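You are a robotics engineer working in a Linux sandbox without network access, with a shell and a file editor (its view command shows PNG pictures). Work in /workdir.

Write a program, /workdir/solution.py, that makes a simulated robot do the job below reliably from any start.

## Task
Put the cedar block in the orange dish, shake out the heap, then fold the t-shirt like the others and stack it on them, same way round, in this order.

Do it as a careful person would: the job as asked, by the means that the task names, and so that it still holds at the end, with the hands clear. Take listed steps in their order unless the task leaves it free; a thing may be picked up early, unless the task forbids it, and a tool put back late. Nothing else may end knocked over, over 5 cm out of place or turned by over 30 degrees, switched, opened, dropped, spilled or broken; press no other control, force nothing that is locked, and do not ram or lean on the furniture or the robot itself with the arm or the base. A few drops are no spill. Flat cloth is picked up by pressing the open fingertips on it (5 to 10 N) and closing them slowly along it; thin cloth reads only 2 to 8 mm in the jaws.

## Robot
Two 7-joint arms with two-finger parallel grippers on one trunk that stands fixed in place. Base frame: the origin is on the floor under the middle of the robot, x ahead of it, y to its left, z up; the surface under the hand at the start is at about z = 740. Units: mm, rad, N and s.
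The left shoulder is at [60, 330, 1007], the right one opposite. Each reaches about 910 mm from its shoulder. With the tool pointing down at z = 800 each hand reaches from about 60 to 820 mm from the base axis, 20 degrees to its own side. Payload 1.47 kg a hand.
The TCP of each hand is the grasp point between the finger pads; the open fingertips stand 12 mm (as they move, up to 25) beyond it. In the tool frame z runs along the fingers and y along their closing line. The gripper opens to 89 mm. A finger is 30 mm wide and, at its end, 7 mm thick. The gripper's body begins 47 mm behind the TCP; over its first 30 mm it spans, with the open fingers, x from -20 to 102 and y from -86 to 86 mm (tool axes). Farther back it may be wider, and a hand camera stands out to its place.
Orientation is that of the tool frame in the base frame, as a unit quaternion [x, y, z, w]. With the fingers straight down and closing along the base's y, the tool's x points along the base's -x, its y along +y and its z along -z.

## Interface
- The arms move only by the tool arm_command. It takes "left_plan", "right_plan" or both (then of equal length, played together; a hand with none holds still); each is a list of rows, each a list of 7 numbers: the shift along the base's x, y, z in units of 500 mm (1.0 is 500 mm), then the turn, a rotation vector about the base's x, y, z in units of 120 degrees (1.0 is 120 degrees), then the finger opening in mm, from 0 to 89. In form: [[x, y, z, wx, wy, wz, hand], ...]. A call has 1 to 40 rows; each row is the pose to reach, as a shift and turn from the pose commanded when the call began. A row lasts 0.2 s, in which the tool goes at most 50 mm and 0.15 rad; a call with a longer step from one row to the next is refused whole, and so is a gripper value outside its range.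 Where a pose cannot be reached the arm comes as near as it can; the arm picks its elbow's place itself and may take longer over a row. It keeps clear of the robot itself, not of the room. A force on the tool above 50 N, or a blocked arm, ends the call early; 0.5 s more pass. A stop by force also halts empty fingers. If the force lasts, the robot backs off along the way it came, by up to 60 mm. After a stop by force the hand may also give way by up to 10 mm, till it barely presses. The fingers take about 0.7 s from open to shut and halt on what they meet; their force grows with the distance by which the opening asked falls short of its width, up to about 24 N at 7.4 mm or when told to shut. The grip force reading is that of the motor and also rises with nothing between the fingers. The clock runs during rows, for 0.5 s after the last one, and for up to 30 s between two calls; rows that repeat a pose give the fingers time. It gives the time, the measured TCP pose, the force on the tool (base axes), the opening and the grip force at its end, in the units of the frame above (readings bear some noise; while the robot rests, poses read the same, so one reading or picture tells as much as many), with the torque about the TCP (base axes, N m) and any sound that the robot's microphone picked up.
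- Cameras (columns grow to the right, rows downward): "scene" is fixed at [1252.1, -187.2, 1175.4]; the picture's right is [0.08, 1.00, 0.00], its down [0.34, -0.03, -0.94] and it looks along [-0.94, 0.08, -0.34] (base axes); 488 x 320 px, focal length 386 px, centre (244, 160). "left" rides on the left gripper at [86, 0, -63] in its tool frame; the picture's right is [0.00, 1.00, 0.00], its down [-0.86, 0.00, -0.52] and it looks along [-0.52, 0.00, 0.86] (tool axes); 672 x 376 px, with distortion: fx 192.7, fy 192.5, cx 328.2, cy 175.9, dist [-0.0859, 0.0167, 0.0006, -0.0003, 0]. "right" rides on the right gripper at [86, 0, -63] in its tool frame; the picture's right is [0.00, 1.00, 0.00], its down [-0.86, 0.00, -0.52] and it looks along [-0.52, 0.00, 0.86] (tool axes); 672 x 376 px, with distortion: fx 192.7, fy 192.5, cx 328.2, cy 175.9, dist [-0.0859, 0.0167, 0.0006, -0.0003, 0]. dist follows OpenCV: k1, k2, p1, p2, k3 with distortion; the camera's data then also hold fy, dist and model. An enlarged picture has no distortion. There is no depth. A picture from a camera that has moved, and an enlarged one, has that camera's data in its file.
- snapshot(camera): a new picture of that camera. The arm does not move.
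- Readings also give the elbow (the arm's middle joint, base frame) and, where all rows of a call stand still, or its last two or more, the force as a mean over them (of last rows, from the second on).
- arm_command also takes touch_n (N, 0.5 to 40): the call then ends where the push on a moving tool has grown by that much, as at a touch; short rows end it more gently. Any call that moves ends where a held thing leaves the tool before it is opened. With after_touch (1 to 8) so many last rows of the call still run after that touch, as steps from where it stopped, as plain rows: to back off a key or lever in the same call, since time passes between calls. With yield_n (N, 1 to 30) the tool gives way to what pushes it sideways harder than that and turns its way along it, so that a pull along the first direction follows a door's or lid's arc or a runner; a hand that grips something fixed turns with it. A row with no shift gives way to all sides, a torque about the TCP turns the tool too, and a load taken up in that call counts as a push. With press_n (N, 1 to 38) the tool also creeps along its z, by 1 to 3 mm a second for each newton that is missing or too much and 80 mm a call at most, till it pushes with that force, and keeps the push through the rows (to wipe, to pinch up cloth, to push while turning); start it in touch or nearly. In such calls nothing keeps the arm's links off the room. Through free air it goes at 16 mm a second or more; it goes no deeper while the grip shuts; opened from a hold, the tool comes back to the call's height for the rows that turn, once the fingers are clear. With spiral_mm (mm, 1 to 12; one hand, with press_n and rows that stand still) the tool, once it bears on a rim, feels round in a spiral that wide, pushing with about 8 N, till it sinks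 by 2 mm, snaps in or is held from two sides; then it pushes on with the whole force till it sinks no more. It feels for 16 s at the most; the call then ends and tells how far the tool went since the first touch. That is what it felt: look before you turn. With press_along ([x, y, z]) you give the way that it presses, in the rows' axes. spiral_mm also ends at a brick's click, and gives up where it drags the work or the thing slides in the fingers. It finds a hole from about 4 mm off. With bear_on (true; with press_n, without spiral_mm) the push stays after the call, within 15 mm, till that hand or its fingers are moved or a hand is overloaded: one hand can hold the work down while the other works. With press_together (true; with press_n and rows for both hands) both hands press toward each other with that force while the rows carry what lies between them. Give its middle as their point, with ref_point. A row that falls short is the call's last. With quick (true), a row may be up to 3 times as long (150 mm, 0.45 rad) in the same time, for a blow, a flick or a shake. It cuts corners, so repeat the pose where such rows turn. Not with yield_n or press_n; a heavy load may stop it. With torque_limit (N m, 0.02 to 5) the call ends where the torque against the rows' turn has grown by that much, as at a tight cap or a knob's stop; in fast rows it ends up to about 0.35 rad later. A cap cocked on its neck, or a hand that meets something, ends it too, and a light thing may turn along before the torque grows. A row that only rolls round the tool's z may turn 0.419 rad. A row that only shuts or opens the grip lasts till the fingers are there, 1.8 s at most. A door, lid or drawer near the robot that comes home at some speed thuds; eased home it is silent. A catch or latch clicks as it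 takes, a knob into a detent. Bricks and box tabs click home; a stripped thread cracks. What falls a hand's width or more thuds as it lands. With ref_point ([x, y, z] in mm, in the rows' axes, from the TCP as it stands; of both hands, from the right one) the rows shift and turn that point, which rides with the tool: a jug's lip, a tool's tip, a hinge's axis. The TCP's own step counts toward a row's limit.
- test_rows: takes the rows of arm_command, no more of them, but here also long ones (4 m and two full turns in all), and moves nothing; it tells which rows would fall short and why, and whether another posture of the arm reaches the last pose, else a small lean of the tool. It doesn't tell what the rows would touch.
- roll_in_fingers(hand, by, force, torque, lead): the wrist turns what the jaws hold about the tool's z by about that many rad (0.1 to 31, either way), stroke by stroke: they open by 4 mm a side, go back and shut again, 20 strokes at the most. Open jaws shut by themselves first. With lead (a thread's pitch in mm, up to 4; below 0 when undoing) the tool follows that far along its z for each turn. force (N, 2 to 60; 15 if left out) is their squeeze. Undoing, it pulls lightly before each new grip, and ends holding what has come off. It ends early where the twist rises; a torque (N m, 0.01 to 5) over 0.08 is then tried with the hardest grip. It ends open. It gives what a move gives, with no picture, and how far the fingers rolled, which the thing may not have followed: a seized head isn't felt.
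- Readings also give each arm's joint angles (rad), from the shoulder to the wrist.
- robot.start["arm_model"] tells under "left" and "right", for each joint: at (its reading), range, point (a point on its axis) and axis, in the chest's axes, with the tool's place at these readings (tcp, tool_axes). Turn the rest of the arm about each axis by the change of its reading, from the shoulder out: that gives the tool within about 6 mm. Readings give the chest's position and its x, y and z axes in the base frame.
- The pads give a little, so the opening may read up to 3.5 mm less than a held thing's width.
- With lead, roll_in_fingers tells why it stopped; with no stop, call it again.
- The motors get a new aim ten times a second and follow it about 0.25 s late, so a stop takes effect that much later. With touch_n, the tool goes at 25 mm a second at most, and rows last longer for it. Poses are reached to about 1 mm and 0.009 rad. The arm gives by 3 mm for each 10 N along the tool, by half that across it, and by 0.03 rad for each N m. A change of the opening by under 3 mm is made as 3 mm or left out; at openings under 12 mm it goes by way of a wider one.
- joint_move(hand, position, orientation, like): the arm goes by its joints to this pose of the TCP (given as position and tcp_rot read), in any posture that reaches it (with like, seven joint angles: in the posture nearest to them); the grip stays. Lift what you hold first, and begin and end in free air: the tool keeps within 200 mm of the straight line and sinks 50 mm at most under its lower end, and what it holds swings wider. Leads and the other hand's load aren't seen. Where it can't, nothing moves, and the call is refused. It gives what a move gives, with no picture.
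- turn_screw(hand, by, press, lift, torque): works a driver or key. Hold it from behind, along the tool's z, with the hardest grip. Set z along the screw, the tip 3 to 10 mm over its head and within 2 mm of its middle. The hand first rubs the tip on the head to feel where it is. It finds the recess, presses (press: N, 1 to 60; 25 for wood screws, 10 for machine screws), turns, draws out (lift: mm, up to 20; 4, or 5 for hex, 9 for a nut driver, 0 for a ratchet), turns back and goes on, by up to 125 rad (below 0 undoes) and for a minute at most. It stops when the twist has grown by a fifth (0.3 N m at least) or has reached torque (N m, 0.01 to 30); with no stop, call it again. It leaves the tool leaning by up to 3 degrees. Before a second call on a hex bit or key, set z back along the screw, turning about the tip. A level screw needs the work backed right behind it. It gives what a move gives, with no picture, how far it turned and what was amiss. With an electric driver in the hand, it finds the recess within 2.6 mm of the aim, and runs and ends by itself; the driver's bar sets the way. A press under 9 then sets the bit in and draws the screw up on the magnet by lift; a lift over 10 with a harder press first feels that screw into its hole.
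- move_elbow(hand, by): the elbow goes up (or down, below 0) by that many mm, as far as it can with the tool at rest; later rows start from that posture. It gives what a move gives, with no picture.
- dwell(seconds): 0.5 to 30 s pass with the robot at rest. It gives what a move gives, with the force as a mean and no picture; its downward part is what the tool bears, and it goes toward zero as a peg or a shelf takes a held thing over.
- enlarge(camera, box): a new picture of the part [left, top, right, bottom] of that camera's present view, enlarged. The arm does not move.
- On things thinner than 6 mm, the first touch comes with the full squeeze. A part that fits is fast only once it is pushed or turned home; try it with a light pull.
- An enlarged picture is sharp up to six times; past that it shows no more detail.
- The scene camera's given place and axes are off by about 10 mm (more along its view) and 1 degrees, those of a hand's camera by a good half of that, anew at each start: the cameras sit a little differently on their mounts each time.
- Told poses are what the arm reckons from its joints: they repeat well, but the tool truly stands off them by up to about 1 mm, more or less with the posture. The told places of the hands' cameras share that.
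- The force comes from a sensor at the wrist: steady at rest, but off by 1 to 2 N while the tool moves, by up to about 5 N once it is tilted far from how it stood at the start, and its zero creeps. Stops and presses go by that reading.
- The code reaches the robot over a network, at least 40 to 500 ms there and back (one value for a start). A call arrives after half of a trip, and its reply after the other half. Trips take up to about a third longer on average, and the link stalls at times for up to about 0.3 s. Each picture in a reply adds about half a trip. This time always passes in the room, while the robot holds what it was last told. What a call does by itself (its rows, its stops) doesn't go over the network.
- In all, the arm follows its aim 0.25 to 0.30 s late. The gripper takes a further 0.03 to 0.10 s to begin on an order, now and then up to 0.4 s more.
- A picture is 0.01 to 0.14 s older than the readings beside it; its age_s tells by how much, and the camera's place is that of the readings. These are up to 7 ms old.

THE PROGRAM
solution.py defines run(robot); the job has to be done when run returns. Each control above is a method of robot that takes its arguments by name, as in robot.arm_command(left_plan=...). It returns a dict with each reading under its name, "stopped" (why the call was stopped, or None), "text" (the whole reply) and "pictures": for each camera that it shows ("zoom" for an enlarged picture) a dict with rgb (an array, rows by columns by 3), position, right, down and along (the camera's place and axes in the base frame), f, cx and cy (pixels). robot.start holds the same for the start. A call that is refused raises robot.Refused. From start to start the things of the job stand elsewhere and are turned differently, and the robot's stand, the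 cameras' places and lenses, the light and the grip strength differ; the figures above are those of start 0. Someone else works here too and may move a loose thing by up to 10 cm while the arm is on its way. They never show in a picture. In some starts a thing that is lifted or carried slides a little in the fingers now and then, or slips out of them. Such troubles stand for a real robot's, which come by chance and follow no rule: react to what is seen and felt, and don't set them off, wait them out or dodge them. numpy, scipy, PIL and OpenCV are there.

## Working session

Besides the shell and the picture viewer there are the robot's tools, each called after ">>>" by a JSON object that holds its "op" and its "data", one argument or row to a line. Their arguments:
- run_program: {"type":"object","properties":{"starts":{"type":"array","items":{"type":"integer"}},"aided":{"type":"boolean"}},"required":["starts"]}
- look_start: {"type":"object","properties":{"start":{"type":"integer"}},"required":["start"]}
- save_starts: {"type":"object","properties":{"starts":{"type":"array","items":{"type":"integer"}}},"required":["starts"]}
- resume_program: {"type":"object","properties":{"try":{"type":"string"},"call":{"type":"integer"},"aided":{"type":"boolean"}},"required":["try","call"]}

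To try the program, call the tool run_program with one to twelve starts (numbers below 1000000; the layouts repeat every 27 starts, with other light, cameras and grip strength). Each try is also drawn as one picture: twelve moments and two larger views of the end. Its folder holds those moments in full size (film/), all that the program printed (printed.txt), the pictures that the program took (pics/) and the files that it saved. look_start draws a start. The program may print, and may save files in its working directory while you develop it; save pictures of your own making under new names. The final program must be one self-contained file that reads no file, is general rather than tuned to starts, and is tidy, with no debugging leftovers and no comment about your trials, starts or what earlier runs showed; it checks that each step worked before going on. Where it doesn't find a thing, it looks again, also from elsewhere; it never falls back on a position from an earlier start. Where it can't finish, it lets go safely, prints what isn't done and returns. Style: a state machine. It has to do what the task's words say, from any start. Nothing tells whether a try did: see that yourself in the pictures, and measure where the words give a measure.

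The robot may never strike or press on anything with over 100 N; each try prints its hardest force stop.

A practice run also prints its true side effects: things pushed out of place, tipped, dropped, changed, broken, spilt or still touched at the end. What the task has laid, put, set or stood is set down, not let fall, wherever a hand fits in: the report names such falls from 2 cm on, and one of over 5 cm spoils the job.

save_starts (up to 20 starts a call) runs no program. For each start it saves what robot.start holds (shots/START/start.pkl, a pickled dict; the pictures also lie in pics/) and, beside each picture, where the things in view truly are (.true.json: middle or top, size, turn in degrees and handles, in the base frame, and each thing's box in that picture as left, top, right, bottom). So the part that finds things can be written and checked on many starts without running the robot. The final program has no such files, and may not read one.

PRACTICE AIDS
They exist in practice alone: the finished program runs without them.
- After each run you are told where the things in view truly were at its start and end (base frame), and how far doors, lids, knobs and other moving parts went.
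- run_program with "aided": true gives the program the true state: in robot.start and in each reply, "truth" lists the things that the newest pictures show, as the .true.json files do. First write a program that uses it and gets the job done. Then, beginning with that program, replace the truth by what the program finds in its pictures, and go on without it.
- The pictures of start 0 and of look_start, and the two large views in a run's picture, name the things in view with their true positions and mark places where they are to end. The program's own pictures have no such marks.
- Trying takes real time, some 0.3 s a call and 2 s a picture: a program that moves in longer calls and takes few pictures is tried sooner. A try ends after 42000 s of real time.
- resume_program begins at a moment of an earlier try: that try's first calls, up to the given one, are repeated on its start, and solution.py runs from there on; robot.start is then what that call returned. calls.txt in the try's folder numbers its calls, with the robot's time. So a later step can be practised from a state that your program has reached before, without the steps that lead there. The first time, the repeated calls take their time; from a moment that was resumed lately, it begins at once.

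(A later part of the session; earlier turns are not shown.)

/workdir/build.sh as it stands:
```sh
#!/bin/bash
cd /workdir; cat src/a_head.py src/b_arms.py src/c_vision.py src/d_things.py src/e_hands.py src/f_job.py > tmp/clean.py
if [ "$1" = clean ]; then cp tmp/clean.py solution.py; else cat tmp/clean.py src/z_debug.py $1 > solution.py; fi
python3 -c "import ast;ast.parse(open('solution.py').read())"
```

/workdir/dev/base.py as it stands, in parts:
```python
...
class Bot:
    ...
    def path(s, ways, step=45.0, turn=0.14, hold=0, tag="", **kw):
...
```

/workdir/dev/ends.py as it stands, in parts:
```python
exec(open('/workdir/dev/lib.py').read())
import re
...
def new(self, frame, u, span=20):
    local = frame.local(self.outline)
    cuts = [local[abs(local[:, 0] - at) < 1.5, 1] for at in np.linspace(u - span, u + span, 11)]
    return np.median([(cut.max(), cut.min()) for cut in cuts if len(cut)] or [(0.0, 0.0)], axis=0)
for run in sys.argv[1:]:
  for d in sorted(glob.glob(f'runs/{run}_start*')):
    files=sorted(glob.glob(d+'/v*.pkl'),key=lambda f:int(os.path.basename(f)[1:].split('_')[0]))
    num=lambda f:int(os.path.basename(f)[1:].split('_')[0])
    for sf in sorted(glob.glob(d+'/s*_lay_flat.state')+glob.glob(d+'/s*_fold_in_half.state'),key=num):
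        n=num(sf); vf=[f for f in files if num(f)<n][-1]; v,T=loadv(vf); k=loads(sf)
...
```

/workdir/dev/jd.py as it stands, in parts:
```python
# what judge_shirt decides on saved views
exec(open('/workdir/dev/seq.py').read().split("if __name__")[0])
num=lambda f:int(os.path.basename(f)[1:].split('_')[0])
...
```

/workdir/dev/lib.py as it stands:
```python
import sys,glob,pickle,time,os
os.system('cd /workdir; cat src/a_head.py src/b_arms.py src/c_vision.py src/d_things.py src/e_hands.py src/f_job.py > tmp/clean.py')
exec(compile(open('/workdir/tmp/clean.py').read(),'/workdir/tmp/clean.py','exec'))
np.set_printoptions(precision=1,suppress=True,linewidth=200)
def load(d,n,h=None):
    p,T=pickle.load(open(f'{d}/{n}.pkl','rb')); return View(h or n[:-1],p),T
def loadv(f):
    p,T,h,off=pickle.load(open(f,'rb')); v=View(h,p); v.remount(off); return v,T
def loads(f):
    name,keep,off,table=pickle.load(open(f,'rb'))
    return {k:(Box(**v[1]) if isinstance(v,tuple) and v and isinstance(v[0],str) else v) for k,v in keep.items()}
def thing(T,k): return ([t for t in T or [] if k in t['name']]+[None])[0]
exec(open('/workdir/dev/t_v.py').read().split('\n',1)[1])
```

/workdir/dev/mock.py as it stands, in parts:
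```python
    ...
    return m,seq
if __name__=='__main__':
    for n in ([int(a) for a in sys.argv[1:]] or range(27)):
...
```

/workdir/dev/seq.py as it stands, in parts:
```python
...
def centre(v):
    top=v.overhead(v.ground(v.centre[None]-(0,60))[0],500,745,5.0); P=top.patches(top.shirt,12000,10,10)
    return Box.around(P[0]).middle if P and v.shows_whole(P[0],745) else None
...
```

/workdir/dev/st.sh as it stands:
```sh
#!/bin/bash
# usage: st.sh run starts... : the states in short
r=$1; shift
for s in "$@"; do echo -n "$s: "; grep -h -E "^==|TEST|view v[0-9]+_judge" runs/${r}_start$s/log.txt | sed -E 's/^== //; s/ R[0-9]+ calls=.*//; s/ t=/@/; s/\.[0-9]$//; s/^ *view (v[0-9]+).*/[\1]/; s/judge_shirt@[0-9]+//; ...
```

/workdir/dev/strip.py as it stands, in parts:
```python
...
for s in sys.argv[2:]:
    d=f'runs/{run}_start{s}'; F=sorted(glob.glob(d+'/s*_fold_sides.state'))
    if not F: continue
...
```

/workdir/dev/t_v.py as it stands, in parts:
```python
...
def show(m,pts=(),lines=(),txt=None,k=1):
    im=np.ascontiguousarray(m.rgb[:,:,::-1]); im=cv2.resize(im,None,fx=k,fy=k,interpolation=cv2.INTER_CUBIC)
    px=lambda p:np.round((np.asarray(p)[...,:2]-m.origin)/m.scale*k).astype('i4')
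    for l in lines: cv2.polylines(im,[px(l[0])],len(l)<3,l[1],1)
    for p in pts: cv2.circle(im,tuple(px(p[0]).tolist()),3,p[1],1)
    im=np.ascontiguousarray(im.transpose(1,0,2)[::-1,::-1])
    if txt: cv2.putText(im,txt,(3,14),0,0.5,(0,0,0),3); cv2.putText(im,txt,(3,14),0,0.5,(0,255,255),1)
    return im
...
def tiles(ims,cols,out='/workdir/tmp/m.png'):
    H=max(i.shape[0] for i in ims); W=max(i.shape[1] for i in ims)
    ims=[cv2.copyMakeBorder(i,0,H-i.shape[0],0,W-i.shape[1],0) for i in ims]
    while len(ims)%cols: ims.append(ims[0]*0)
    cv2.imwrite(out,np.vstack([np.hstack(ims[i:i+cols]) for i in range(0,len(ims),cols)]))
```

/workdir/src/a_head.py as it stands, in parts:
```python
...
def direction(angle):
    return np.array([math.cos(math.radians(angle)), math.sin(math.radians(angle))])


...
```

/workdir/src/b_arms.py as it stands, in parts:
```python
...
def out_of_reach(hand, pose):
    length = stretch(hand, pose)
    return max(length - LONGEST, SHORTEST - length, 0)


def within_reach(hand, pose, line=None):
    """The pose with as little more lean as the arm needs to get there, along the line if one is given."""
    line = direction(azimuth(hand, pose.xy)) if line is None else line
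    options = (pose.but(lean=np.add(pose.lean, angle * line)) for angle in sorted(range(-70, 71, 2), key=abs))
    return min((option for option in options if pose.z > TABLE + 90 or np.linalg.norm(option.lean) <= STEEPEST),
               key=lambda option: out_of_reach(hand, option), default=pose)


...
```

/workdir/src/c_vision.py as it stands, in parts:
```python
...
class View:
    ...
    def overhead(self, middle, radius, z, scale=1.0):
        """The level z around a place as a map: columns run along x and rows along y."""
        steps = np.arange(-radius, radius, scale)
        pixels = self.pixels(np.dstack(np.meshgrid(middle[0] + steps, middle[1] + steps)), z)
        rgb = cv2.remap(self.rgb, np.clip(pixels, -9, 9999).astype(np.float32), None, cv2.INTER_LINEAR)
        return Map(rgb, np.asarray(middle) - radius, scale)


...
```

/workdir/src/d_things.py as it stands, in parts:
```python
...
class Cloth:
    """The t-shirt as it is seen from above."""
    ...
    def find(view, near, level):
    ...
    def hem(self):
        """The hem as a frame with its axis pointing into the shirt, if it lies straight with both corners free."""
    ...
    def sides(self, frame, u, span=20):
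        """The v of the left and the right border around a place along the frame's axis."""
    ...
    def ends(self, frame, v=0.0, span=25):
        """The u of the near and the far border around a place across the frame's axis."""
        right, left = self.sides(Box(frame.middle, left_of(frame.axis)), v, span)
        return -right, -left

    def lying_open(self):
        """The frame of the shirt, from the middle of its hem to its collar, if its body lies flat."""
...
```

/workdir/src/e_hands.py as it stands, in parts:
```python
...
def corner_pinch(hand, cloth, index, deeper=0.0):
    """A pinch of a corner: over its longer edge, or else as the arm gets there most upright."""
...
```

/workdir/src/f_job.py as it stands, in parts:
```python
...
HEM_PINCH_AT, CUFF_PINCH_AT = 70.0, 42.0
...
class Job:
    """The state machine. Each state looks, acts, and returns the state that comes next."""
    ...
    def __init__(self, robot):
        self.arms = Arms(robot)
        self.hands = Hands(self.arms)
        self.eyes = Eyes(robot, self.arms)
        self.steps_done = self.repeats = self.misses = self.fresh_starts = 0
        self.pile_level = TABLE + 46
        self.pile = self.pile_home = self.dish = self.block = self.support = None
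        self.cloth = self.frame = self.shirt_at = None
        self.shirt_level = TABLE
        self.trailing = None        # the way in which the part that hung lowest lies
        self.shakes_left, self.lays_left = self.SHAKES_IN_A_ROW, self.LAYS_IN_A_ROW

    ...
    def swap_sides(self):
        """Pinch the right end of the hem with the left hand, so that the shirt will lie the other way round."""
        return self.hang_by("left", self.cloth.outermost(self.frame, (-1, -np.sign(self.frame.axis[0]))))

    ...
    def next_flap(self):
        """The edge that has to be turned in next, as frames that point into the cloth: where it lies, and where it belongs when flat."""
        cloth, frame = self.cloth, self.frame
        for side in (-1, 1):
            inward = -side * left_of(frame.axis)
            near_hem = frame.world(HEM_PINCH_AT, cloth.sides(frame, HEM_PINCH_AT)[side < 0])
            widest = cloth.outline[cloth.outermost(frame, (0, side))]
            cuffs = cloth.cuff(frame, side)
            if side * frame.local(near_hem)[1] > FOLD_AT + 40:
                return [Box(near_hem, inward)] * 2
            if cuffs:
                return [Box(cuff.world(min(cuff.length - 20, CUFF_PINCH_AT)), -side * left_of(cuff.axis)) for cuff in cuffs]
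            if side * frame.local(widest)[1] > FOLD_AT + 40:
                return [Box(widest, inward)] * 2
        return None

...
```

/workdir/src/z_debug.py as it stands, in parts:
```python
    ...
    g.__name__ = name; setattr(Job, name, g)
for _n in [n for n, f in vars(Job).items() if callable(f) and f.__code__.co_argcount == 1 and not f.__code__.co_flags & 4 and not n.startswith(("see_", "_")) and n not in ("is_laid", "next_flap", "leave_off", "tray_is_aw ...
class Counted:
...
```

```bash
cd /workdir && sed -i 's/"hanging_in_folds"/"hanging"/' src/z_debug.py && cat dev/t_v.py | head -30 && cat > dev/swp.py <<'EOF'
exec(open('/workdir/dev/seq.py').read().split("if __name__")[0])
ims=[]
for s,n in ((149,73),(152,45),(152,81),(152,119),(153,45),(155,94),(157,95),(156,87)):
    v,T=loadv(glob.glob(f'runs/026_start{s}/v{n}_*.pkl')[0]); c=Cloth.find(v,centre(v),743)
    job=Job.__new__(Job); job.cloth=c; job.frame=c.hem() or c.lying_open()
    job.hang_by=lambda hand,corner:(hand,corner)
    hand,corner=job.swap_sides(); p=corner_pinch(hand,c,corner)
    m=v.overhead(c.middle,280,743,1.3)
    for q in (p.xy+20*direction(p.yaw+90),p.xy-20*direction(p.yaw+90)):
        cv2.circle(m.rgb,tuple(int(a) for a in (q-m.origin)/m.scale),4,(255,255,0),-1)
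    ims.append(show(m,txt=f'{s} {hand} lean {np.linalg.norm(p.lean):.0f} oor {out_of_reach(hand,within_reach(hand,p)):.0f}'))
tiles(ims,4)
EOF
python3 dev/swp.py; timeout 500 python3 dev/mock.py 0 7 22 2>&1 | tail -12
```

```text
exec(open('/workdir/dev/t_cal.py').read().split("if __name__")[0])
def cal(d):
    L=[load(d,f'{h}{k}') for h in HANDS for k in range(5)]
    off,tab=calibrate([v for v,_ in L]); T={}
    for _,TT in L:
        for t in TT: T[t['name']]=t
    return off,tab,T,[v for v,_ in L]
def show(m,pts=(),lines=(),txt=None,k=1):
    im=np.ascontiguousarray(m.rgb[:,:,::-1]); im=cv2.resize(im,None,fx=k,fy=k,interpolation=cv2.INTER_CUBIC)
    px=lambda p:np.round((np.asarray(p)[...,:2]-m.origin)/m.scale*k).astype('i4')
    for l in lines: cv2.polylines(im,[px(l[0])],len(l)<3,l[1],1)
    for p in pts: cv2.circle(im,tuple(px(p[0]).tolist()),3,p[1],1)
    im=np.ascontiguousarray(im.transpose(1,0,2)[::-1,::-1])
    if txt: cv2.putText(im,txt,(3,14),0,0.5,(0,0,0),3); cv2.putText(im,txt,(3,14),0,0.5,(0,255,255),1)
    return im
def corners(b): return b.world(np.array([1,1,-1,-1])*b.length/2,np.array([1,-1,-1,1])*b.width/2)
def tiles(ims,cols,out='/workdir/tmp/m.png'):
    H=max(i.shape[0] for i in ims); W=max(i.shape[1] for i in ims)
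    ims=[cv2.copyMakeBorder(i,0,H-i.shape[0],0,W-i.shape[1],0) for i in ims]
    while len(ims)%cols: ims.append(ims[0]*0)
    cv2.imwrite(out,np.vstack([np.hstack(ims[i:i+cols]) for i in range(0,len(ims),cols)]))
  File "/workdir/tmp/clean.py", line 1247, in fold_sides
    flap = self.next_flap()
  File "/workdir/tmp/clean.py", line 1235, in next_flap
    if side * frame.local(near_hem)[1] > FOLD_AT + 40:
              ~~~~~~~~~~~~~~~~~~~~~^^^
IndexError: index 1 is out of bounds for axis 0 with size 1

Traceback (most recent call last):
  File "/workdir/dev/mock.py", line 112, in <module>
    print(seq,{k:round(v) for k,v in m.t.items()})
          ^^^
NameError: name 'seq' is not defined. Did you mean: 'set'?
```

View /workdir/tmp/m.png

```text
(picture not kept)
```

```bash
cd /workdir && python3 - <<'EOF'
p='/workdir/src/d_things.py'; s=open(p).read()
s=s.replace("        return np.median([(cut.max(), cut.min()) for cut in cuts if len(cut)] or [(0.0, 0.0)], axis=0)","        return tuple(np.median([(cut.max(), cut.min()) for cut in cuts if len(cut)] or [(0.0, 0.0)], axis=0))")
open(p,'w').write(s)
p='/workdir/src/f_job.py'; s=open(p).read()
s=s.replace("cloth.sides(frame, HEM_PINCH_AT)[side < 0]","cloth.sides(frame, HEM_PINCH_AT)[0 if side > 0 else 1]")
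open(p,'w').write(s)
EOF
grep -n "sides(\|ends(" src/[a-f]*.py | cut -c1-170; timeout 550 python3 dev/mock.py 0 7 22 2>&1 | tail -12 | cut -c1-400
```

```text
src/d_things.py:93:                sides = np.array([self.sides(frame, u, 15) for u in (40, 100)])
src/d_things.py:100:    def sides(self, frame, u, span=20):
src/d_things.py:106:    def ends(self, frame, v=0.0, span=25):
src/d_things.py:108:        right, left = self.sides(Box(frame.middle, left_of(frame.axis)), v, span)
src/d_things.py:157:            skew = (np.mean(self.sides(box, 45)) - np.mean(self.sides(box, -55))) / 100
src/d_things.py:158:            slant = (self.ends(box, -50)[0] - self.ends(box, 50)[0]) / 100
src/d_things.py:160:        left, right = self.sides(box, -10, 70)
src/d_things.py:161:        fold, collar = self.ends(box, 0, 60)[0], box.local(self.outline)[:, 0].max()
src/d_things.py:172:        ends = [local[:, 0].max(), *(self.ends(pile, v)[0] for v in (-45, 45))]
src/d_things.py:173:        sides = [self.sides(pile, u) for u in (-65, 0, 50)]
src/e_hands.py:49:        places.append(hem.world(cloth.ends(hem, side * v, 10)[0] + EDGE_INSET, side * v))
src/f_job.py:272:    def swap_sides(self):
src/f_job.py:337:            near_hem = frame.world(HEM_PINCH_AT, cloth.sides(frame, HEM_PINCH_AT)[0 if side > 0 else 1])
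src/f_job.py:348:    def fold_sides(self):
src/f_job.py:367:        left, right = cloth.sides(frame, 35)
src/f_job.py:373:        goal = frame.world(frame.local(cloth.collar(frame))[0] - HEM_SHORT_OF_COLLAR - GRIP_DEPTH, np.mean(cloth.sides(frame, 350)))
src/f_job.py:416:        edges = {hand: np.array([self.cloth.ends(packet, -SIDE[hand] * half, 15)[0], -SIDE[hand] * half]) for hand in HANDS}
0 22 124 {survey:J7r: 171, lane: (0.0), at: ([354.0, -1.0], [354.0, -265.0], 226)}
7 21 116 {lane: (55.0), at: ([350.0, -0.0], [415.0, -331.0], 0)}
22 23 135 {drag: [-160.0, -300.0], lay_flat:reachr: 14, lane: (330.0), fold_in_half:lowleanr: 42, fold_in_half:reachr: 13, at: ([350.0, 165.0], [335.0, -100.0], -84)}
['survey', 'find_block', 'move_block', 'find_block', 'take_heap', 'take_heap', 'shake_out', 'judge_shirt', 'lay_flat', 'judge_shirt', 'spread_sleeves', 'spread_sleeves', 'fold_sides', 'fold_sides', 'fold_sides', 'fold_sides', 'fold_sides', 'fold_in_half', 'line_up', 'line_up', 'line_up', 'stack', 'check_stack'] {'survey': 27, 'find_block': 19, 'move_block': 18, 'take_heap': 27, 'shake_out': 17, 'j
```

```bash
cd /workdir && cat > dev/ends2.py <<'EOF'
exec(open('/workdir/dev/lib.py').read())
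new=Cloth.sides
def old(self, frame, u, span=20):
    local = frame.local(self.outline)
    near = local[abs(local[:, 0] - u) < span, 1]
    if len(near) < 2: return 0.0, 0.0
    middle = (near.max() + near.min()) / 2
    return float(np.median(near[near >= middle])), float(np.median(near[near <= middle]))
num=lambda f:int(os.path.basename(f)[1:].split('_')[0]); cnt=0
for run in sys.argv[1:]:
  for d in sorted(glob.glob(f'runs/{run}_start*')):
    files=sorted(glob.glob(d+'/v*.pkl'),key=num)
    for sf in sorted(glob.glob(d+'/s*_fold_sides.state')+glob.glob(d+'/s*_stack.state')+glob.glob(d+'/s*_fold_in_half.state'),key=num):
        if 'check' in sf: continue
        n=num(sf); vf=[f for f in files if num(f)<n][-1]; v,T=loadv(vf); k=loads(sf)
        cloth=Cloth.find(v,k['shirt_at'],752 if 'stack' in sf else 745)
        if cloth is None: continue
        out=[]; cnt+=1
        for f in (old,new):
            Cloth.sides=f; frame=k['frame']
            if 'sides' in sf:
                job=Job.__new__(Job); job.cloth=cloth; job.frame=frame; fl=job.next_flap()
                out.append(np.zeros(2) if fl is None else frame.local(fl[0].middle))
            elif 'half' in sf: out.append(np.r_[cloth.sides(frame,35),cloth.sides(frame,350)])
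            else: out.append(np.array([cloth.ends(frame,s*69,15)[0] for s in (1,-1)]))
        if abs(out[0]-out[1]).max()>4: print(d[5:],os.path.basename(sf),out[0].round(),out[1].round())
print(cnt)
EOF
python3 dev/ends2.py 024 025 026
```

```text
025_start135 s45_fold_in_half.state [ 81. -74.  61. -92.] [ 98. -74.  61. -92.]
256
```

```bash
cd /workdir && ls runs/026_start158 | grep -v "\.state\|\.pkl"; ls runs/026_start158/pics | head -30; ls runs/026_start158/pics | wc -l; sed -n 40,50p runs/026_start158/calls.txt | cut -c1-300; f=$(ls runs/026_start158/pics/*zoom*.json | head -1); cat $f; cat dev/cov.py; cat dev/fin.py
```

```text
calls.txt
film
film.png
log.txt
pics
printed.txt
solution.py
000_left.json
000_left.png
000_right.json
000_right.png
000_scene.json
000_scene.png
006_zoom.json
006_zoom.png
007_zoom.json
007_zoom.png
009_zoom.json
009_zoom.png
010_zoom.json
010_zoom.png
013_zoom.json
013_zoom.png
014_zoom.json
014_zoom.png
017_zoom.json
017_zoom.png
020_zoom.json
020_zoom.png
025_zoom.json
025_zoom.png
028_zoom.json
028_zoom.png
030_zoom.json
030_zoom.png
033_zoom.json
033_zoom.png
84
40 57.0 s enlarge
41 59.1 s arm_command
42 59.2 s enlarge
43 61.1 s arm_command
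44 63.2 s arm_command
45 63.4 s enlarge
46 66.8 s arm_command
47 68.9 s arm_command
48 71.0 s arm_command
49 74.1 s arm_command
50 77.5 s arm_command
{"position": [560.8, 329.0, 1260.2], "right": [-0.0061, -1.0, -0.0008], "down": [-0.9542, 0.0056, 0.2989], "along": [-0.2989, 0.0027, -0.9543], "f": 175.4, "cx": 329.3, "cy": 175.6, "age_s": 0.039}exec(open('/workdir/dev/seq.py').read().split("if __name__")[0])
num=lambda f:int(os.path.basename(f)[1:].split('_')[0])
for run in sys.argv[1:]:
  for d in sorted(glob.glob(f'runs/{run}_start*'),key=lambda d:int(d.split('start')[1])):
    S=sorted(glob.glob(d+'/s*_check_stack.state')+glob.glob(d+'/s*_tidy*.state'),key=num)
    for f in S[:1]:
        st=loads(f); V=[x for x in shirt_views(d) if num(x[0])>num(f)]
        c=V and Cloth.find(V[0][1],st['pile'].middle,st['pile_level']+12)
        if not c: continue
        e=replace(st['pile'],length=FOLDED_LENGTH,width=FOLDED_WIDTH); p=c.packet(e.axis)
        print(run,d.split('start')[1],'beyond',round(e.beyond(c.outline).max()),'inner',[round(depth_in(c.outline,k)) for k in e.corners(-25)],'size',round(p.length),round(p.width),'out',round(p.beyond(c.outline).max()),'collar v',round(e.local(c.collar(p))[1]),'neat',c.is_neat(p),'covers',c.covers(st['pile']))
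# fin.py run starts: close views on the pile with the pile's true rectangle (green) and +25 (yellow)
exec(open('/workdir/dev/seq.py').read().split("if __name__")[0])
run=sys.argv[1]; ims=[]; COLS=int(os.environ.get('COLS',5)); N=int(os.environ.get('N',5))
for s in sys.argv[2:]:
    d=f'runs/{run}_start{s}'; V=[x for x in shirt_views(d) if any(k in x[0] for k in os.environ.get('PAT','check_stack').split(','))]
    if not V: continue
    st=loads(sorted(glob.glob(d+'/s*check_stack.state'),key=lambda f:int(os.path.basename(f)[1:].split('_')[0]))[-1]); pile=st['pile']; row=[]
    for n,v,T in (V if len(V)<=N else V[:N-1]+V[-1:]):
        top=v.overhead(pile.middle,170,795,0.9); im=top.rgb.copy()
        for m,c in ((0,(0,255,0)),(25,(255,255,0))):
            cv2.polylines(im,[np.round((Box(pile.middle,pile.axis,229,189).corners(m)-top.origin)/top.scale).astype('i4')],True,c,1)
        top.rgb=im; t=thing(T,'pink')
        row.append(show(top,txt=f"{s} {n[:8]} "+(f"{t.get('size')} z{t['top_z']:.0f}" if t else '')))
    ims+=row+([np.zeros((10,10,3),'u1')]*(-len(row)%COLS) if N>1 else [])
tiles(ims,COLS)
```

```bash
cd /workdir && rm -rf src_027 && cp -r src src_027 && echo 'CAP.clear(); CAP.update({"loosen": 700, "take_heap": 760, "lay_flat": 780, "swap_sides": 700, "rehang": 700})' > dev/v9.py && ./build.sh dev/v9.py && tail -3 solution.py
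```

```text
    if "resume" in globals(): return resume(Job(Counted(robot)))
    _run0(Counted(robot))
CAP.clear(); CAP.update({"loosen": 700, "take_heap": 760, "lay_flat": 780, "swap_sides": 700, "rehang": 700})
```

>>> {"op": "run_program", "data": {
  "starts": [159,160,161,162,163,164,165,166,167,168,169,170],
  "aided": false
}}

```text
start 159: the program ran to its end; ended at 424 s after 189 calls; force stops 0; side effects: none; picture: runs/027_start159/film.png
truly, at the start (base frame, mm): cedar block middle [442.0, -739.0, 796.0], turned 176.0 degrees; orange dish top [664.0, -684.0, 743.0], turned -83.0 degrees; pink daisy t-shirt middle [713.0, -45.0, 772.0], its own corners (two of the hem, then the upper outer ends) [[705.0, -124.0, 741.0], [709.0, -51.0, 741.0], [818.0, -12.0, 741.0], [629.0, -87.0, 741.0]], the middle of its top edge [749.0, 34.0, 745.0], 21% lying open; folded teal t-shirt middle [441.0, -738.0, 776.0], turned -93.0 degrees; folded yellow t-shirt middle [439.0, -737.0, 755.0], turned -95.0 degrees; shirt tray middle [438.0, -735.0, 744.0], turned -94.0 degrees
truly, at the end (base frame, mm): cedar block middle [665.0, -685.0, 754.0], turned 97.0 degrees; orange dish top [664.0, -684.0, 743.0], turned -83.0 degrees; pink daisy t-shirt middle [424.0, -743.0, 802.0], its own corners (two of the hem, then the upper outer ends) [[522.0, -710.0, 800.0], [513.0, -773.0, 800.0], [431.0, -719.0, 799.0], [448.0, -767.0, 813.0]], the middle of its top edge [537.0, -744.0, 788.0], 27% lying open; folded teal t-shirt middle [439.0, -740.0, 776.0], turned -87.0 degrees
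Done.

start 160: the program ran to its end; ended at 335 s after 158 calls; force stops 0; side effects: none; picture: runs/027_start160/film.png
truly, at the start (base frame, mm): cedar block middle [347.0, -354.0, 796.0], turned 178.0 degrees; orange dish top [558.0, -420.0, 743.0], turned -81.0 degrees; pink daisy t-shirt middle [649.0, 265.0, 772.0], its own corners (two of the hem, then the upper outer ends) [[661.0, 186.0, 741.0], [646.0, 258.0, 741.0], [742.0, 324.0, 741.0], [577.0, 203.0, 741.0]], the middle of its top edge [663.0, 350.0, 745.0], 20% lying open; folded teal t-shirt middle [346.0, -353.0, 776.0], turned -91.0 degrees; folded yellow t-shirt middle [344.0, -351.0, 755.0], turned -94.0 degrees; shirt tray middle [343.0, -350.0, 744.0], turned -92.0 degrees; orange dish middle [558.0, -420.0, 748.0], turned -81.0 degrees
truly, at the end (base frame, mm): cedar block middle [560.0, -418.0, 754.0], turned 99.0 degrees; orange dish top [558.0, -420.0, 743.0], turned -81.0 degrees; pink daisy t-shirt middle [342.0, -355.0, 801.0], its own corners (two of the hem, then the upper outer ends) [[438.0, -314.0, 790.0], [440.0, -417.0, 793.0], [377.0, -346.0, 795.0], [366.0, -384.0, 813.0]], the middle of its top edge [455.0, -346.0, 789.0], 29% lying open; folded teal t-shirt middle [346.0, -353.0, 776.0], turned -91.0 degrees; folded yellow t-shirt middle [344.0, -351.0, 755.0], turned -94.0 degrees
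Done.

start 161: the program ran to its end; ended at 325 s after 160 calls; force stops 0; side effects: none; picture: runs/027_start161/film.png
truly, at the start (base frame, mm): cedar block middle [501.0, -239.0, 796.0], turned -170.0 degrees; orange dish top [722.0, -259.0, 743.0], turned -96.0 degrees; pink daisy t-shirt middle [757.0, 394.0, 772.0], its own corners (two of the hem, then the upper outer ends) [[755.0, 314.0, 741.0], [753.0, 387.0, 741.0], [859.0, 435.0, 741.0], [676.0, 345.0, 741.0]], the middle of its top edge [786.0, 475.0, 745.0], 21% lying open; folded teal t-shirt middle [499.0, -238.0, 776.0], turned -79.0 degrees; folded yellow t-shirt middle [499.0, -229.0, 755.0], turned -81.0 degrees; shirt tray middle [496.0, -235.0, 744.0], turned -80.0 degrees
truly, at the end (base frame, mm): cedar block middle [723.0, -261.0, 754.0], turned -96.0 degrees; orange dish top [722.0, -259.0, 743.0], turned -96.0 degrees; pink daisy t-shirt middle [477.0, -237.0, 800.0], its own corners (two of the hem, then the upper outer ends) [[562.0, -188.0, 790.0], [581.0, -237.0, 791.0], [497.0, -194.0, 798.0], [512.0, -285.0, 806.0]], the middle of its top edge [586.0, -213.0, 790.0], 27% lying open
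Done.

start 162: the program ran to its end; ended at 332 s after 182 calls; force stops 0; side effects: none; picture: runs/027_start162/film.png
truly, at the start (base frame, mm): cedar block middle [355.0, -492.0, 796.0], turned 170.0 degrees; orange dish top [574.0, -469.0, 743.0], turned -89.0 degrees; pink daisy t-shirt middle [627.0, 205.0, 772.0], its own corners (two of the hem, then the upper outer ends) [[632.0, 125.0, 741.0], [623.0, 198.0, 741.0], [725.0, 255.0, 741.0], [551.0, 149.0, 741.0]], the middle of its top edge [648.0, 289.0, 745.0], 21% lying open; folded teal t-shirt middle [354.0, -491.0, 776.0], turned -98.0 degrees; folded yellow t-shirt middle [352.0, -493.0, 755.0], turned -101.0 degrees; shirt tray middle [351.0, -487.0, 744.0], turned -100.0 degrees
truly, at the end (base frame, mm): cedar block middle [574.0, -472.0, 754.0], turned 91.0 degrees; orange dish top [574.0, -469.0, 743.0], turned -89.0 degrees; pink daisy t-shirt middle [338.0, -498.0, 803.0], its own corners (two of the hem, then the upper outer ends) [[450.0, -454.0, 793.0], [376.0, -555.0, 788.0], [395.0, -492.0, 799.0], [365.0, -545.0, 820.0]], the middle of its top edge [451.0, -494.0, 788.0], 28% lying open; folded teal t-shirt middle [352.0, -492.0, 776.0], turned -93.0 degrees; folded yellow t-shirt middle [350.0, -492.0, 755.0], turned -96.0 degrees; shirt tray middle [349.0, -489.0, 744.0], turned -94.0 degrees
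Done.

start 163: the program ran to its end; ended at 332 s after 160 calls; force stops 0; side effects: none; picture: runs/027_start163/film.png
truly, at the start (base frame, mm): cedar block middle [405.0, -337.0, 796.0], turned -169.0 degrees; orange dish top [618.0, -353.0, 743.0], turned -91.0 degrees; pink daisy t-shirt middle [612.0, 294.0, 772.0], its own corners (two of the hem, then the upper outer ends) [[618.0, 215.0, 741.0], [608.0, 288.0, 741.0], [709.0, 346.0, 741.0], [536.0, 238.0, 741.0]], the middle of its top edge [632.0, 379.0, 745.0], 21% lying open; folded teal t-shirt middle [404.0, -336.0, 776.0], turned -78.0 degrees; folded yellow t-shirt middle [403.0, -327.0, 755.0], turned -81.0 degrees; shirt tray middle [400.0, -334.0, 744.0], turned -79.0 degrees
truly, at the end (base frame, mm): cedar block middle [618.0, -355.0, 754.0], turned 90.0 degrees; orange dish top [618.0, -353.0, 743.0], turned -91.0 degrees; pink daisy t-shirt middle [403.0, -338.0, 800.0], its own corners (two of the hem, then the upper outer ends) [[492.0, -275.0, 799.0], [518.0, -364.0, 794.0], [439.0, -312.0, 803.0], [451.0, -349.0, 805.0]], the middle of its top edge [511.0, -314.0, 793.0], 29% lying open; folded teal t-shirt middle [404.0, -336.0, 776.0], turned -78.0 degrees
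Done.

start 164: the program ran to its end; ended at 337 s after 158 calls; force stops 0; side effects: none; picture: runs/027_start164/film.png
truly, at the start (base frame, mm): cedar block middle [469.0, -331.0, 796.0], turned -178.0 degrees; orange dish top [672.0, -352.0, 743.0], turned -83.0 degrees; pink daisy t-shirt middle [742.0, 318.0, 772.0], its own corners (two of the hem, then the upper outer ends) [[762.0, 241.0, 741.0], [740.0, 311.0, 741.0], [830.0, 385.0, 741.0], [677.0, 250.0, 741.0]], the middle of its top edge [749.0, 404.0, 745.0], 21% lying open; folded teal t-shirt middle [467.0, -330.0, 776.0], turned -87.0 degrees; folded yellow t-shirt middle [467.0, -325.0, 755.0], turned -90.0 degrees; shirt tray middle [465.0, -327.0, 744.0], turned -88.0 degrees; orange dish middle [672.0, -352.0, 748.0], turned -83.0 degrees
truly, at the end (base frame, mm): cedar block middle [674.0, -351.0, 754.0], turned 97.0 degrees; orange dish top [672.0, -352.0, 743.0], turned -83.0 degrees; pink daisy t-shirt middle [461.0, -330.0, 801.0], its own corners (two of the hem, then the upper outer ends) [[554.0, -275.0, 807.0], [567.0, -359.0, 792.0], [493.0, -286.0, 804.0], [502.0, -359.0, 805.0]], the middle of its top edge [569.0, -313.0, 798.0], 27% lying open
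Done.

start 165: the program ran to its end; ended at 869 s after 381 calls; force stops 0; side effects: none; picture: runs/027_start165/film.png
truly, at the start (base frame, mm): cedar block middle [334.0, -359.0, 796.0], turned 180.0 degrees; orange dish top [564.0, -398.0, 743.0], turned -105.0 degrees; pink daisy t-shirt middle [531.0, 282.0, 772.0], its own corners (two of the hem, then the upper outer ends) [[540.0, 203.0, 741.0], [527.0, 275.0, 741.0], [626.0, 338.0, 741.0], [457.0, 223.0, 741.0]], the middle of its top edge [548.0, 367.0, 745.0], 20% lying open; folded teal t-shirt middle [333.0, -358.0, 776.0], turned -89.0 degrees; folded yellow t-shirt middle [332.0, -355.0, 755.0], turned -91.0 degrees; shirt tray middle [330.0, -355.0, 744.0], turned -90.0 degrees; orange dish middle [564.0, -398.0, 748.0], turned -105.0 degrees
truly, at the end (base frame, mm): cedar block middle [564.0, -400.0, 754.0], turned -105.0 degrees; orange dish top [564.0, -398.0, 743.0], turned -105.0 degrees; pink daisy t-shirt middle [321.0, -357.0, 799.0], its own corners (two of the hem, then the upper outer ends) [[429.0, -327.0, 792.0], [417.0, -396.0, 796.0], [319.0, -329.0, 796.0], [373.0, -382.0, 809.0]], the middle of its top edge [432.0, -339.0, 794.0], 28% lying open; folded teal t-shirt middle [333.0, -358.0, 776.0], turned -89.0 degrees; folded yellow t-shirt middle [331.0, -355.0, 755.0], turned -91.0 degrees
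Done.

start 166: the program ran to its end; ended at 372 s after 177 calls; force stops 0; side effects: none; picture: runs/027_start166/film.png
truly, at the start (base frame, mm): cedar block middle [500.0, -335.0, 796.0], turned 178.0 degrees; orange dish top [710.0, -321.0, 743.0], turned -90.0 degrees; pink daisy t-shirt middle [784.0, 302.0, 772.0], its own corners (two of the hem, then the upper outer ends) [[807.0, 226.0, 741.0], [782.0, 295.0, 741.0], [869.0, 374.0, 741.0], [722.0, 231.0, 741.0]], the middle of its top edge [787.0, 389.0, 745.0], 20% lying open; folded teal t-shirt middle [499.0, -334.0, 776.0], turned -91.0 degrees; folded yellow t-shirt middle [497.0, -332.0, 755.0], turned -94.0 degrees; shirt tray middle [496.0, -331.0, 744.0], turned -92.0 degrees
truly, at the end (base frame, mm): cedar block middle [710.0, -323.0, 754.0], turned -89.0 degrees; orange dish top [710.0, -321.0, 743.0], turned -90.0 degrees; pink daisy t-shirt middle [483.0, -336.0, 803.0], its own corners (two of the hem, then the upper outer ends) [[552.0, -303.0, 807.0], [550.0, -396.0, 792.0], [528.0, -321.0, 799.0], [515.0, -356.0, 804.0]], the middle of its top edge [598.0, -325.0, 788.0], 27% lying open
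Done.

start 167: the program ran to its end; ended at 326 s after 154 calls; force stops 0; side effects: none; picture: runs/027_start167/film.png
truly, at the start (base frame, mm): cedar block middle [350.0, -371.0, 796.0], turned 174.0 degrees; orange dish top [559.0, -321.0, 743.0], turned -89.0 degrees; pink daisy t-shirt middle [547.0, 308.0, 772.0], its own corners (two of the hem, then the upper outer ends) [[545.0, 228.0, 741.0], [543.0, 301.0, 741.0], [650.0, 348.0, 741.0], [466.0, 259.0, 741.0]], the middle of its top edge [577.0, 389.0, 745.0], 21% lying open; folded teal t-shirt middle [349.0, -370.0, 776.0], turned -94.0 degrees; folded yellow t-shirt middle [347.0, -370.0, 755.0], turned -97.0 degrees; shirt tray middle [346.0, -366.0, 744.0], turned -96.0 degrees; orange dish middle [559.0, -321.0, 748.0], turned -89.0 degrees
truly, at the end (base frame, mm): cedar block middle [560.0, -321.0, 754.0], turned 91.0 degrees; orange dish top [559.0, -321.0, 743.0], turned -89.0 degrees; pink daisy t-shirt middle [335.0, -364.0, 801.0], its own corners (two of the hem, then the upper outer ends) [[427.0, -336.0, 788.0], [418.0, -395.0, 797.0], [349.0, -329.0, 799.0], [350.0, -408.0, 800.0]], the middle of its top edge [448.0, -372.0, 788.0], 26% lying open; folded teal t-shirt middle [348.0, -370.0, 776.0], turned -94.0 degrees; folded yellow t-shirt middle [347.0, -370.0, 755.0], turned -97.0 degrees; shirt tray middle [346.0, -366.0, 744.0], turned -96.0 degrees
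Done.

start 168: the program ran to its end; ended at 508 s after 233 calls; force stops 0; side effects: none; picture: runs/027_start168/film.png
truly, at the start (base frame, mm): cedar block middle [400.0, -407.0, 796.0], turned 170.0 degrees; orange dish top [619.0, -453.0, 743.0], turned -95.0 degrees; pink daisy t-shirt middle [683.0, 228.0, 772.0], its own corners (two of the hem, then the upper outer ends) [[655.0, 154.0, 741.0], [677.0, 224.0, 741.0], [793.0, 233.0, 741.0], [590.0, 209.0, 741.0]], the middle of its top edge [737.0, 296.0, 745.0], 20% lying open; folded teal t-shirt middle [399.0, -406.0, 776.0], turned -99.0 degrees; folded yellow t-shirt middle [397.0, -408.0, 755.0], turned -101.0 degrees; shirt tray middle [396.0, -403.0, 744.0], turned -100.0 degrees
truly, at the end (base frame, mm): cedar block middle [623.0, -451.0, 754.0], turned 86.0 degrees; orange dish top [619.0, -453.0, 743.0], turned -95.0 degrees; pink daisy t-shirt middle [385.0, -405.0, 800.0], its own corners (two of the hem, then the upper outer ends) [[482.0, -374.0, 794.0], [456.0, -465.0, 790.0], [379.0, -373.0, 795.0], [383.0, -444.0, 800.0]], the middle of its top edge [500.0, -402.0, 788.0], 27% lying open; folded teal t-shirt middle [401.0, -406.0, 776.0], turned -94.0 degrees; folded yellow t-shirt middle [399.0, -407.0, 755.0], turned -97.0 degrees; shirt tray middle [398.0, -403.0, 744.0], turned -96.0 degrees
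Done.

start 169: the program ran to its end; ended at 791 s after 396 calls; force stops 0; side effects: none; picture: runs/027_start169/film.png
truly, at the start (base frame, mm): cedar block middle [416.0, -332.0, 796.0], turned 176.0 degrees; orange dish top [621.0, -326.0, 743.0], turned -87.0 degrees; pink daisy t-shirt middle [645.0, 288.0, 772.0], its own corners (two of the hem, then the upper outer ends) [[652.0, 209.0, 741.0], [641.0, 281.0, 741.0], [741.0, 342.0, 741.0], [570.0, 230.0, 741.0]], the middle of its top edge [664.0, 373.0, 745.0], 20% lying open; folded teal t-shirt middle [415.0, -331.0, 776.0], turned -93.0 degrees; folded yellow t-shirt middle [414.0, -330.0, 755.0], turned -95.0 degrees; shirt tray middle [413.0, -327.0, 744.0], turned -94.0 degrees; orange dish middle [621.0, -326.0, 748.0], turned -87.0 degrees
truly, at the end (base frame, mm): cedar block middle [625.0, -301.0, 760.0], turned 94.0 degrees; orange dish top [622.0, -326.0, 743.0], turned -87.0 degrees; pink daisy t-shirt middle [420.0, 280.0, 761.0], its own corners (two of the hem, then the upper outer ends) [[348.0, 291.0, 742.0], [349.0, 361.0, 742.0], [432.0, 159.0, 761.0], [353.0, 211.0, 742.0]], the middle of its top edge [492.0, 187.0, 742.0], 25% lying open; folded teal t-shirt middle [415.0, -331.0, 776.0], turned -92.0 degrees
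Stopped: time cap
Not done: shaking out the heap, folding the t-shirt, stacking the t-shirt

start 170: the program ran to its end; ended at 403 s after 186 calls; force stops 0; side effects: none; picture: runs/027_start170/film.png
truly, at the start (base frame, mm): cedar block middle [451.0, -627.0, 796.0], turned 169.0 degrees; orange dish top [669.0, -593.0, 743.0], turned -82.0 degrees; pink daisy t-shirt middle [656.0, 68.0, 772.0], its own corners (two of the hem, then the upper outer ends) [[657.0, -11.0, 741.0], [652.0, 62.0, 741.0], [757.0, 113.0, 741.0], [577.0, 17.0, 741.0]], the middle of its top edge [682.0, 151.0, 745.0], 21% lying open; folded teal t-shirt middle [450.0, -626.0, 776.0], turned -99.0 degrees; folded yellow t-shirt middle [448.0, -627.0, 755.0], turned -102.0 degrees; shirt tray middle [448.0, -622.0, 744.0], turned -101.0 degrees; orange dish middle [669.0, -593.0, 748.0], turned -82.0 degrees
truly, at the end (base frame, mm): cedar block middle [669.0, -595.0, 754.0], turned 97.0 degrees; orange dish top [669.0, -593.0, 743.0], turned -82.0 degrees; pink daisy t-shirt middle [455.0, -631.0, 801.0], its own corners (two of the hem, then the upper outer ends) [[534.0, -606.0, 807.0], [555.0, -707.0, 788.0], [467.0, -604.0, 795.0], [458.0, -642.0, 810.0]], the middle of its top edge [562.0, -629.0, 788.0], 28% lying open; folded teal t-shirt middle [451.0, -630.0, 776.0], turned -93.0 degrees; folded yellow t-shirt middle [449.0, -630.0, 755.0], turned -96.0 degrees; shirt tray middle [448.0, -627.0, 744.0], turned -94.0 degrees
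Done.
```

```bash
cd /workdir; S="159 160 161 162 163 164 165 166 167 168 169 170"; dev/st.sh 027 $S; python3 dev/cov.py 027; grep -h "packet" runs/027_start16[589]/log.txt;  N=1 COLS=4 python3 dev/fin.py 027 159 160 161 162 163 164 165 166 167 168 170
```

```text
159:  take take shake [v27] lay_flat@125 [v30] sp sp sp fs fs fs fs fs fold_in_half@272 line_up@294 line_up@324 line_up@356 stack@366 check_stack@390 return_tray@398 return_tray@421 
160:  take shake [v25] lay_flat@105 [v28] sp sp sp fs fs fs fs fs fold_in_half@248 line_up@268 line_up@293 stack@303 check_stack@326 return_tray@334 
161:  take take shake [v27] lay_flat@114 [v30] sp sp fs fs fs fs fs fold_in_half@225 line_up@247 line_up@280 stack@289 check_stack@316 return_tray@325 
162:  take shake [v29] lay_flat@103 [v32] sp sp fs fs fs fs fs fold_in_half@212 line_up@229 line_up@252 line_up@276 stack@283 check_stack@306 return_tray@313 return_tray@330 
163:  take shake [v25] lay_flat@110 [v28] sp sp sp fs fs fs fs fs fold_in_half@250 line_up@267 line_up@294 stack@303 check_stack@324 return_tray@331 
164:  take take shake [v27] lay_flat@127 [v30] sp sp fs fs fs fs fs fold_in_half@248 line_up@267 line_up@294 stack@304 check_stack@327 return_tray@336 
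165:  take shake [v25] lay_flat@101 [v28] sp sp fs fs fs fs fs fold_in_half@235 line_up@257 line_up@282 stack@296 check_stack@319 loosen@325 trail [v55] rehang@356 trail [v59] take shake [v64] take shake [v69] rehang@463 trail [v73] take shake [v78] lay_flat@532 [v81] swap_sides@566 trail [v85] take shake [v90] lay_flat@641 [v93] sp sp sp fs fs fs fs fs fold_in_half@782 line_up@805 line_up@831 stack@838 check_stack@861 return_tray@869 
166:  take take shake [v27] lay_flat@121 [v30] sp sp fs fs fs fs fs fold_in_half@241 line_up@264 line_up@290 line_up@313 stack@321 check_stack@344 return_tray@352 return_tray@369 
167:  take shake [v25] lay_flat@102 [v28] sp sp fs fs fs fs fs fold_in_half@231 line_up@254 line_up@280 stack@289 check_stack@317 return_tray@325 
168:  take shake [v29] lay_flat@127 [v32] sp sp sp sp lay_flat@209 [v42] sp sp sp sp fs fs fs fs fs fold_in_half@374 line_up@397 line_up@424 line_up@448 stack@456 check_stack@479 return_tray@487 return_tray@505 
169:  take shake trail [v32] [v33] [v34] [v35] [v36] take take shake trail [v52] take shake [v57] [v58] [v59] [v60] [v61] take shake [v70] [v71] [v72] rehang@285 trail [v76] take shake trail [v82] take shake [v87] [v88] [v89] take shake [v94] [v95] [v96] [v97] [v98] rehang@446 trail [v102] [v103] [v104] [v105] [v106] take shake trail [v116] [v117] [v118] take shake trail [v124] [v125] [v126] take shake [v133] [v134] [v135] take shake trail [v141] [v142] [v143] take shake [v150] [v151] [v152] take shake trail [v158] take return_tray@790 
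170:  take shake [v29] lay_flat@124 [v32] sp sp sp fs fs fs fs fs fold_in_half@261 line_up@284 line_up@310 line_up@343 stack@348 check_stack@371 return_tray@379 return_tray@400 
027 159 beyond 4 inner [13, 8, 22, 17] size 220 188 out 8 collar v -9 neat True covers True
027 160 beyond 15 inner [17, 15, 8, 16] size 223 202 out 4 collar v 7 neat True covers True
027 161 beyond 13 inner [2, -1, 20, 27] size 218 186 out 5 collar v 7 neat True covers True
027 162 beyond 20 inner [9, 7, 15, 20] size 223 202 out 6 collar v 6 neat True covers True
027 163 beyond 13 inner [17, 18, 11, 13] size 226 203 out 6 collar v 0 neat True covers True
027 164 beyond 13 inner [17, 9, 18, 13] size 219 199 out 4 collar v 10 neat True covers True
027 165 beyond 26 inner [7, 20, 13, 2] size 228 215 out 9 collar v -5 neat False covers False
027 166 beyond 13 inner [3, 9, 28, 18] size 227 201 out 5 collar v -1 neat True covers True
027 167 beyond 5 inner [13, 8, 18, 22] size 224 183 out 4 collar v 5 neat True covers True
027 168 beyond 6 inner [13, 3, 20, 23] size 224 188 out 5 collar v 11 neat True covers True
027 170 beyond 18 inner [21, 17, 7, 3] size 223 198 out 8 collar v 5 neat True covers True
  packet [570.  11.] 0.5 223 180 out 4
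  packet [350.   7.] -172.7 226 183 out 5
  packet [ 340. -356.] 4.6 228 215 out 9
  packet [574.  -8.] -0.7 221 185 out 5
  packet [349.  -6.] 173.8 220 186 out 5
  packet [ 333. -357.] 1.9 225 200 out 3
  packet [582.  21.] 4.6 219 183 out 8
  packet [349.   6.] -175.7 221 177 out 4
  packet [349.   6.] -175.5 220 178 out 3
  packet [ 396. -272.] -5.4 224 188 out 5
```

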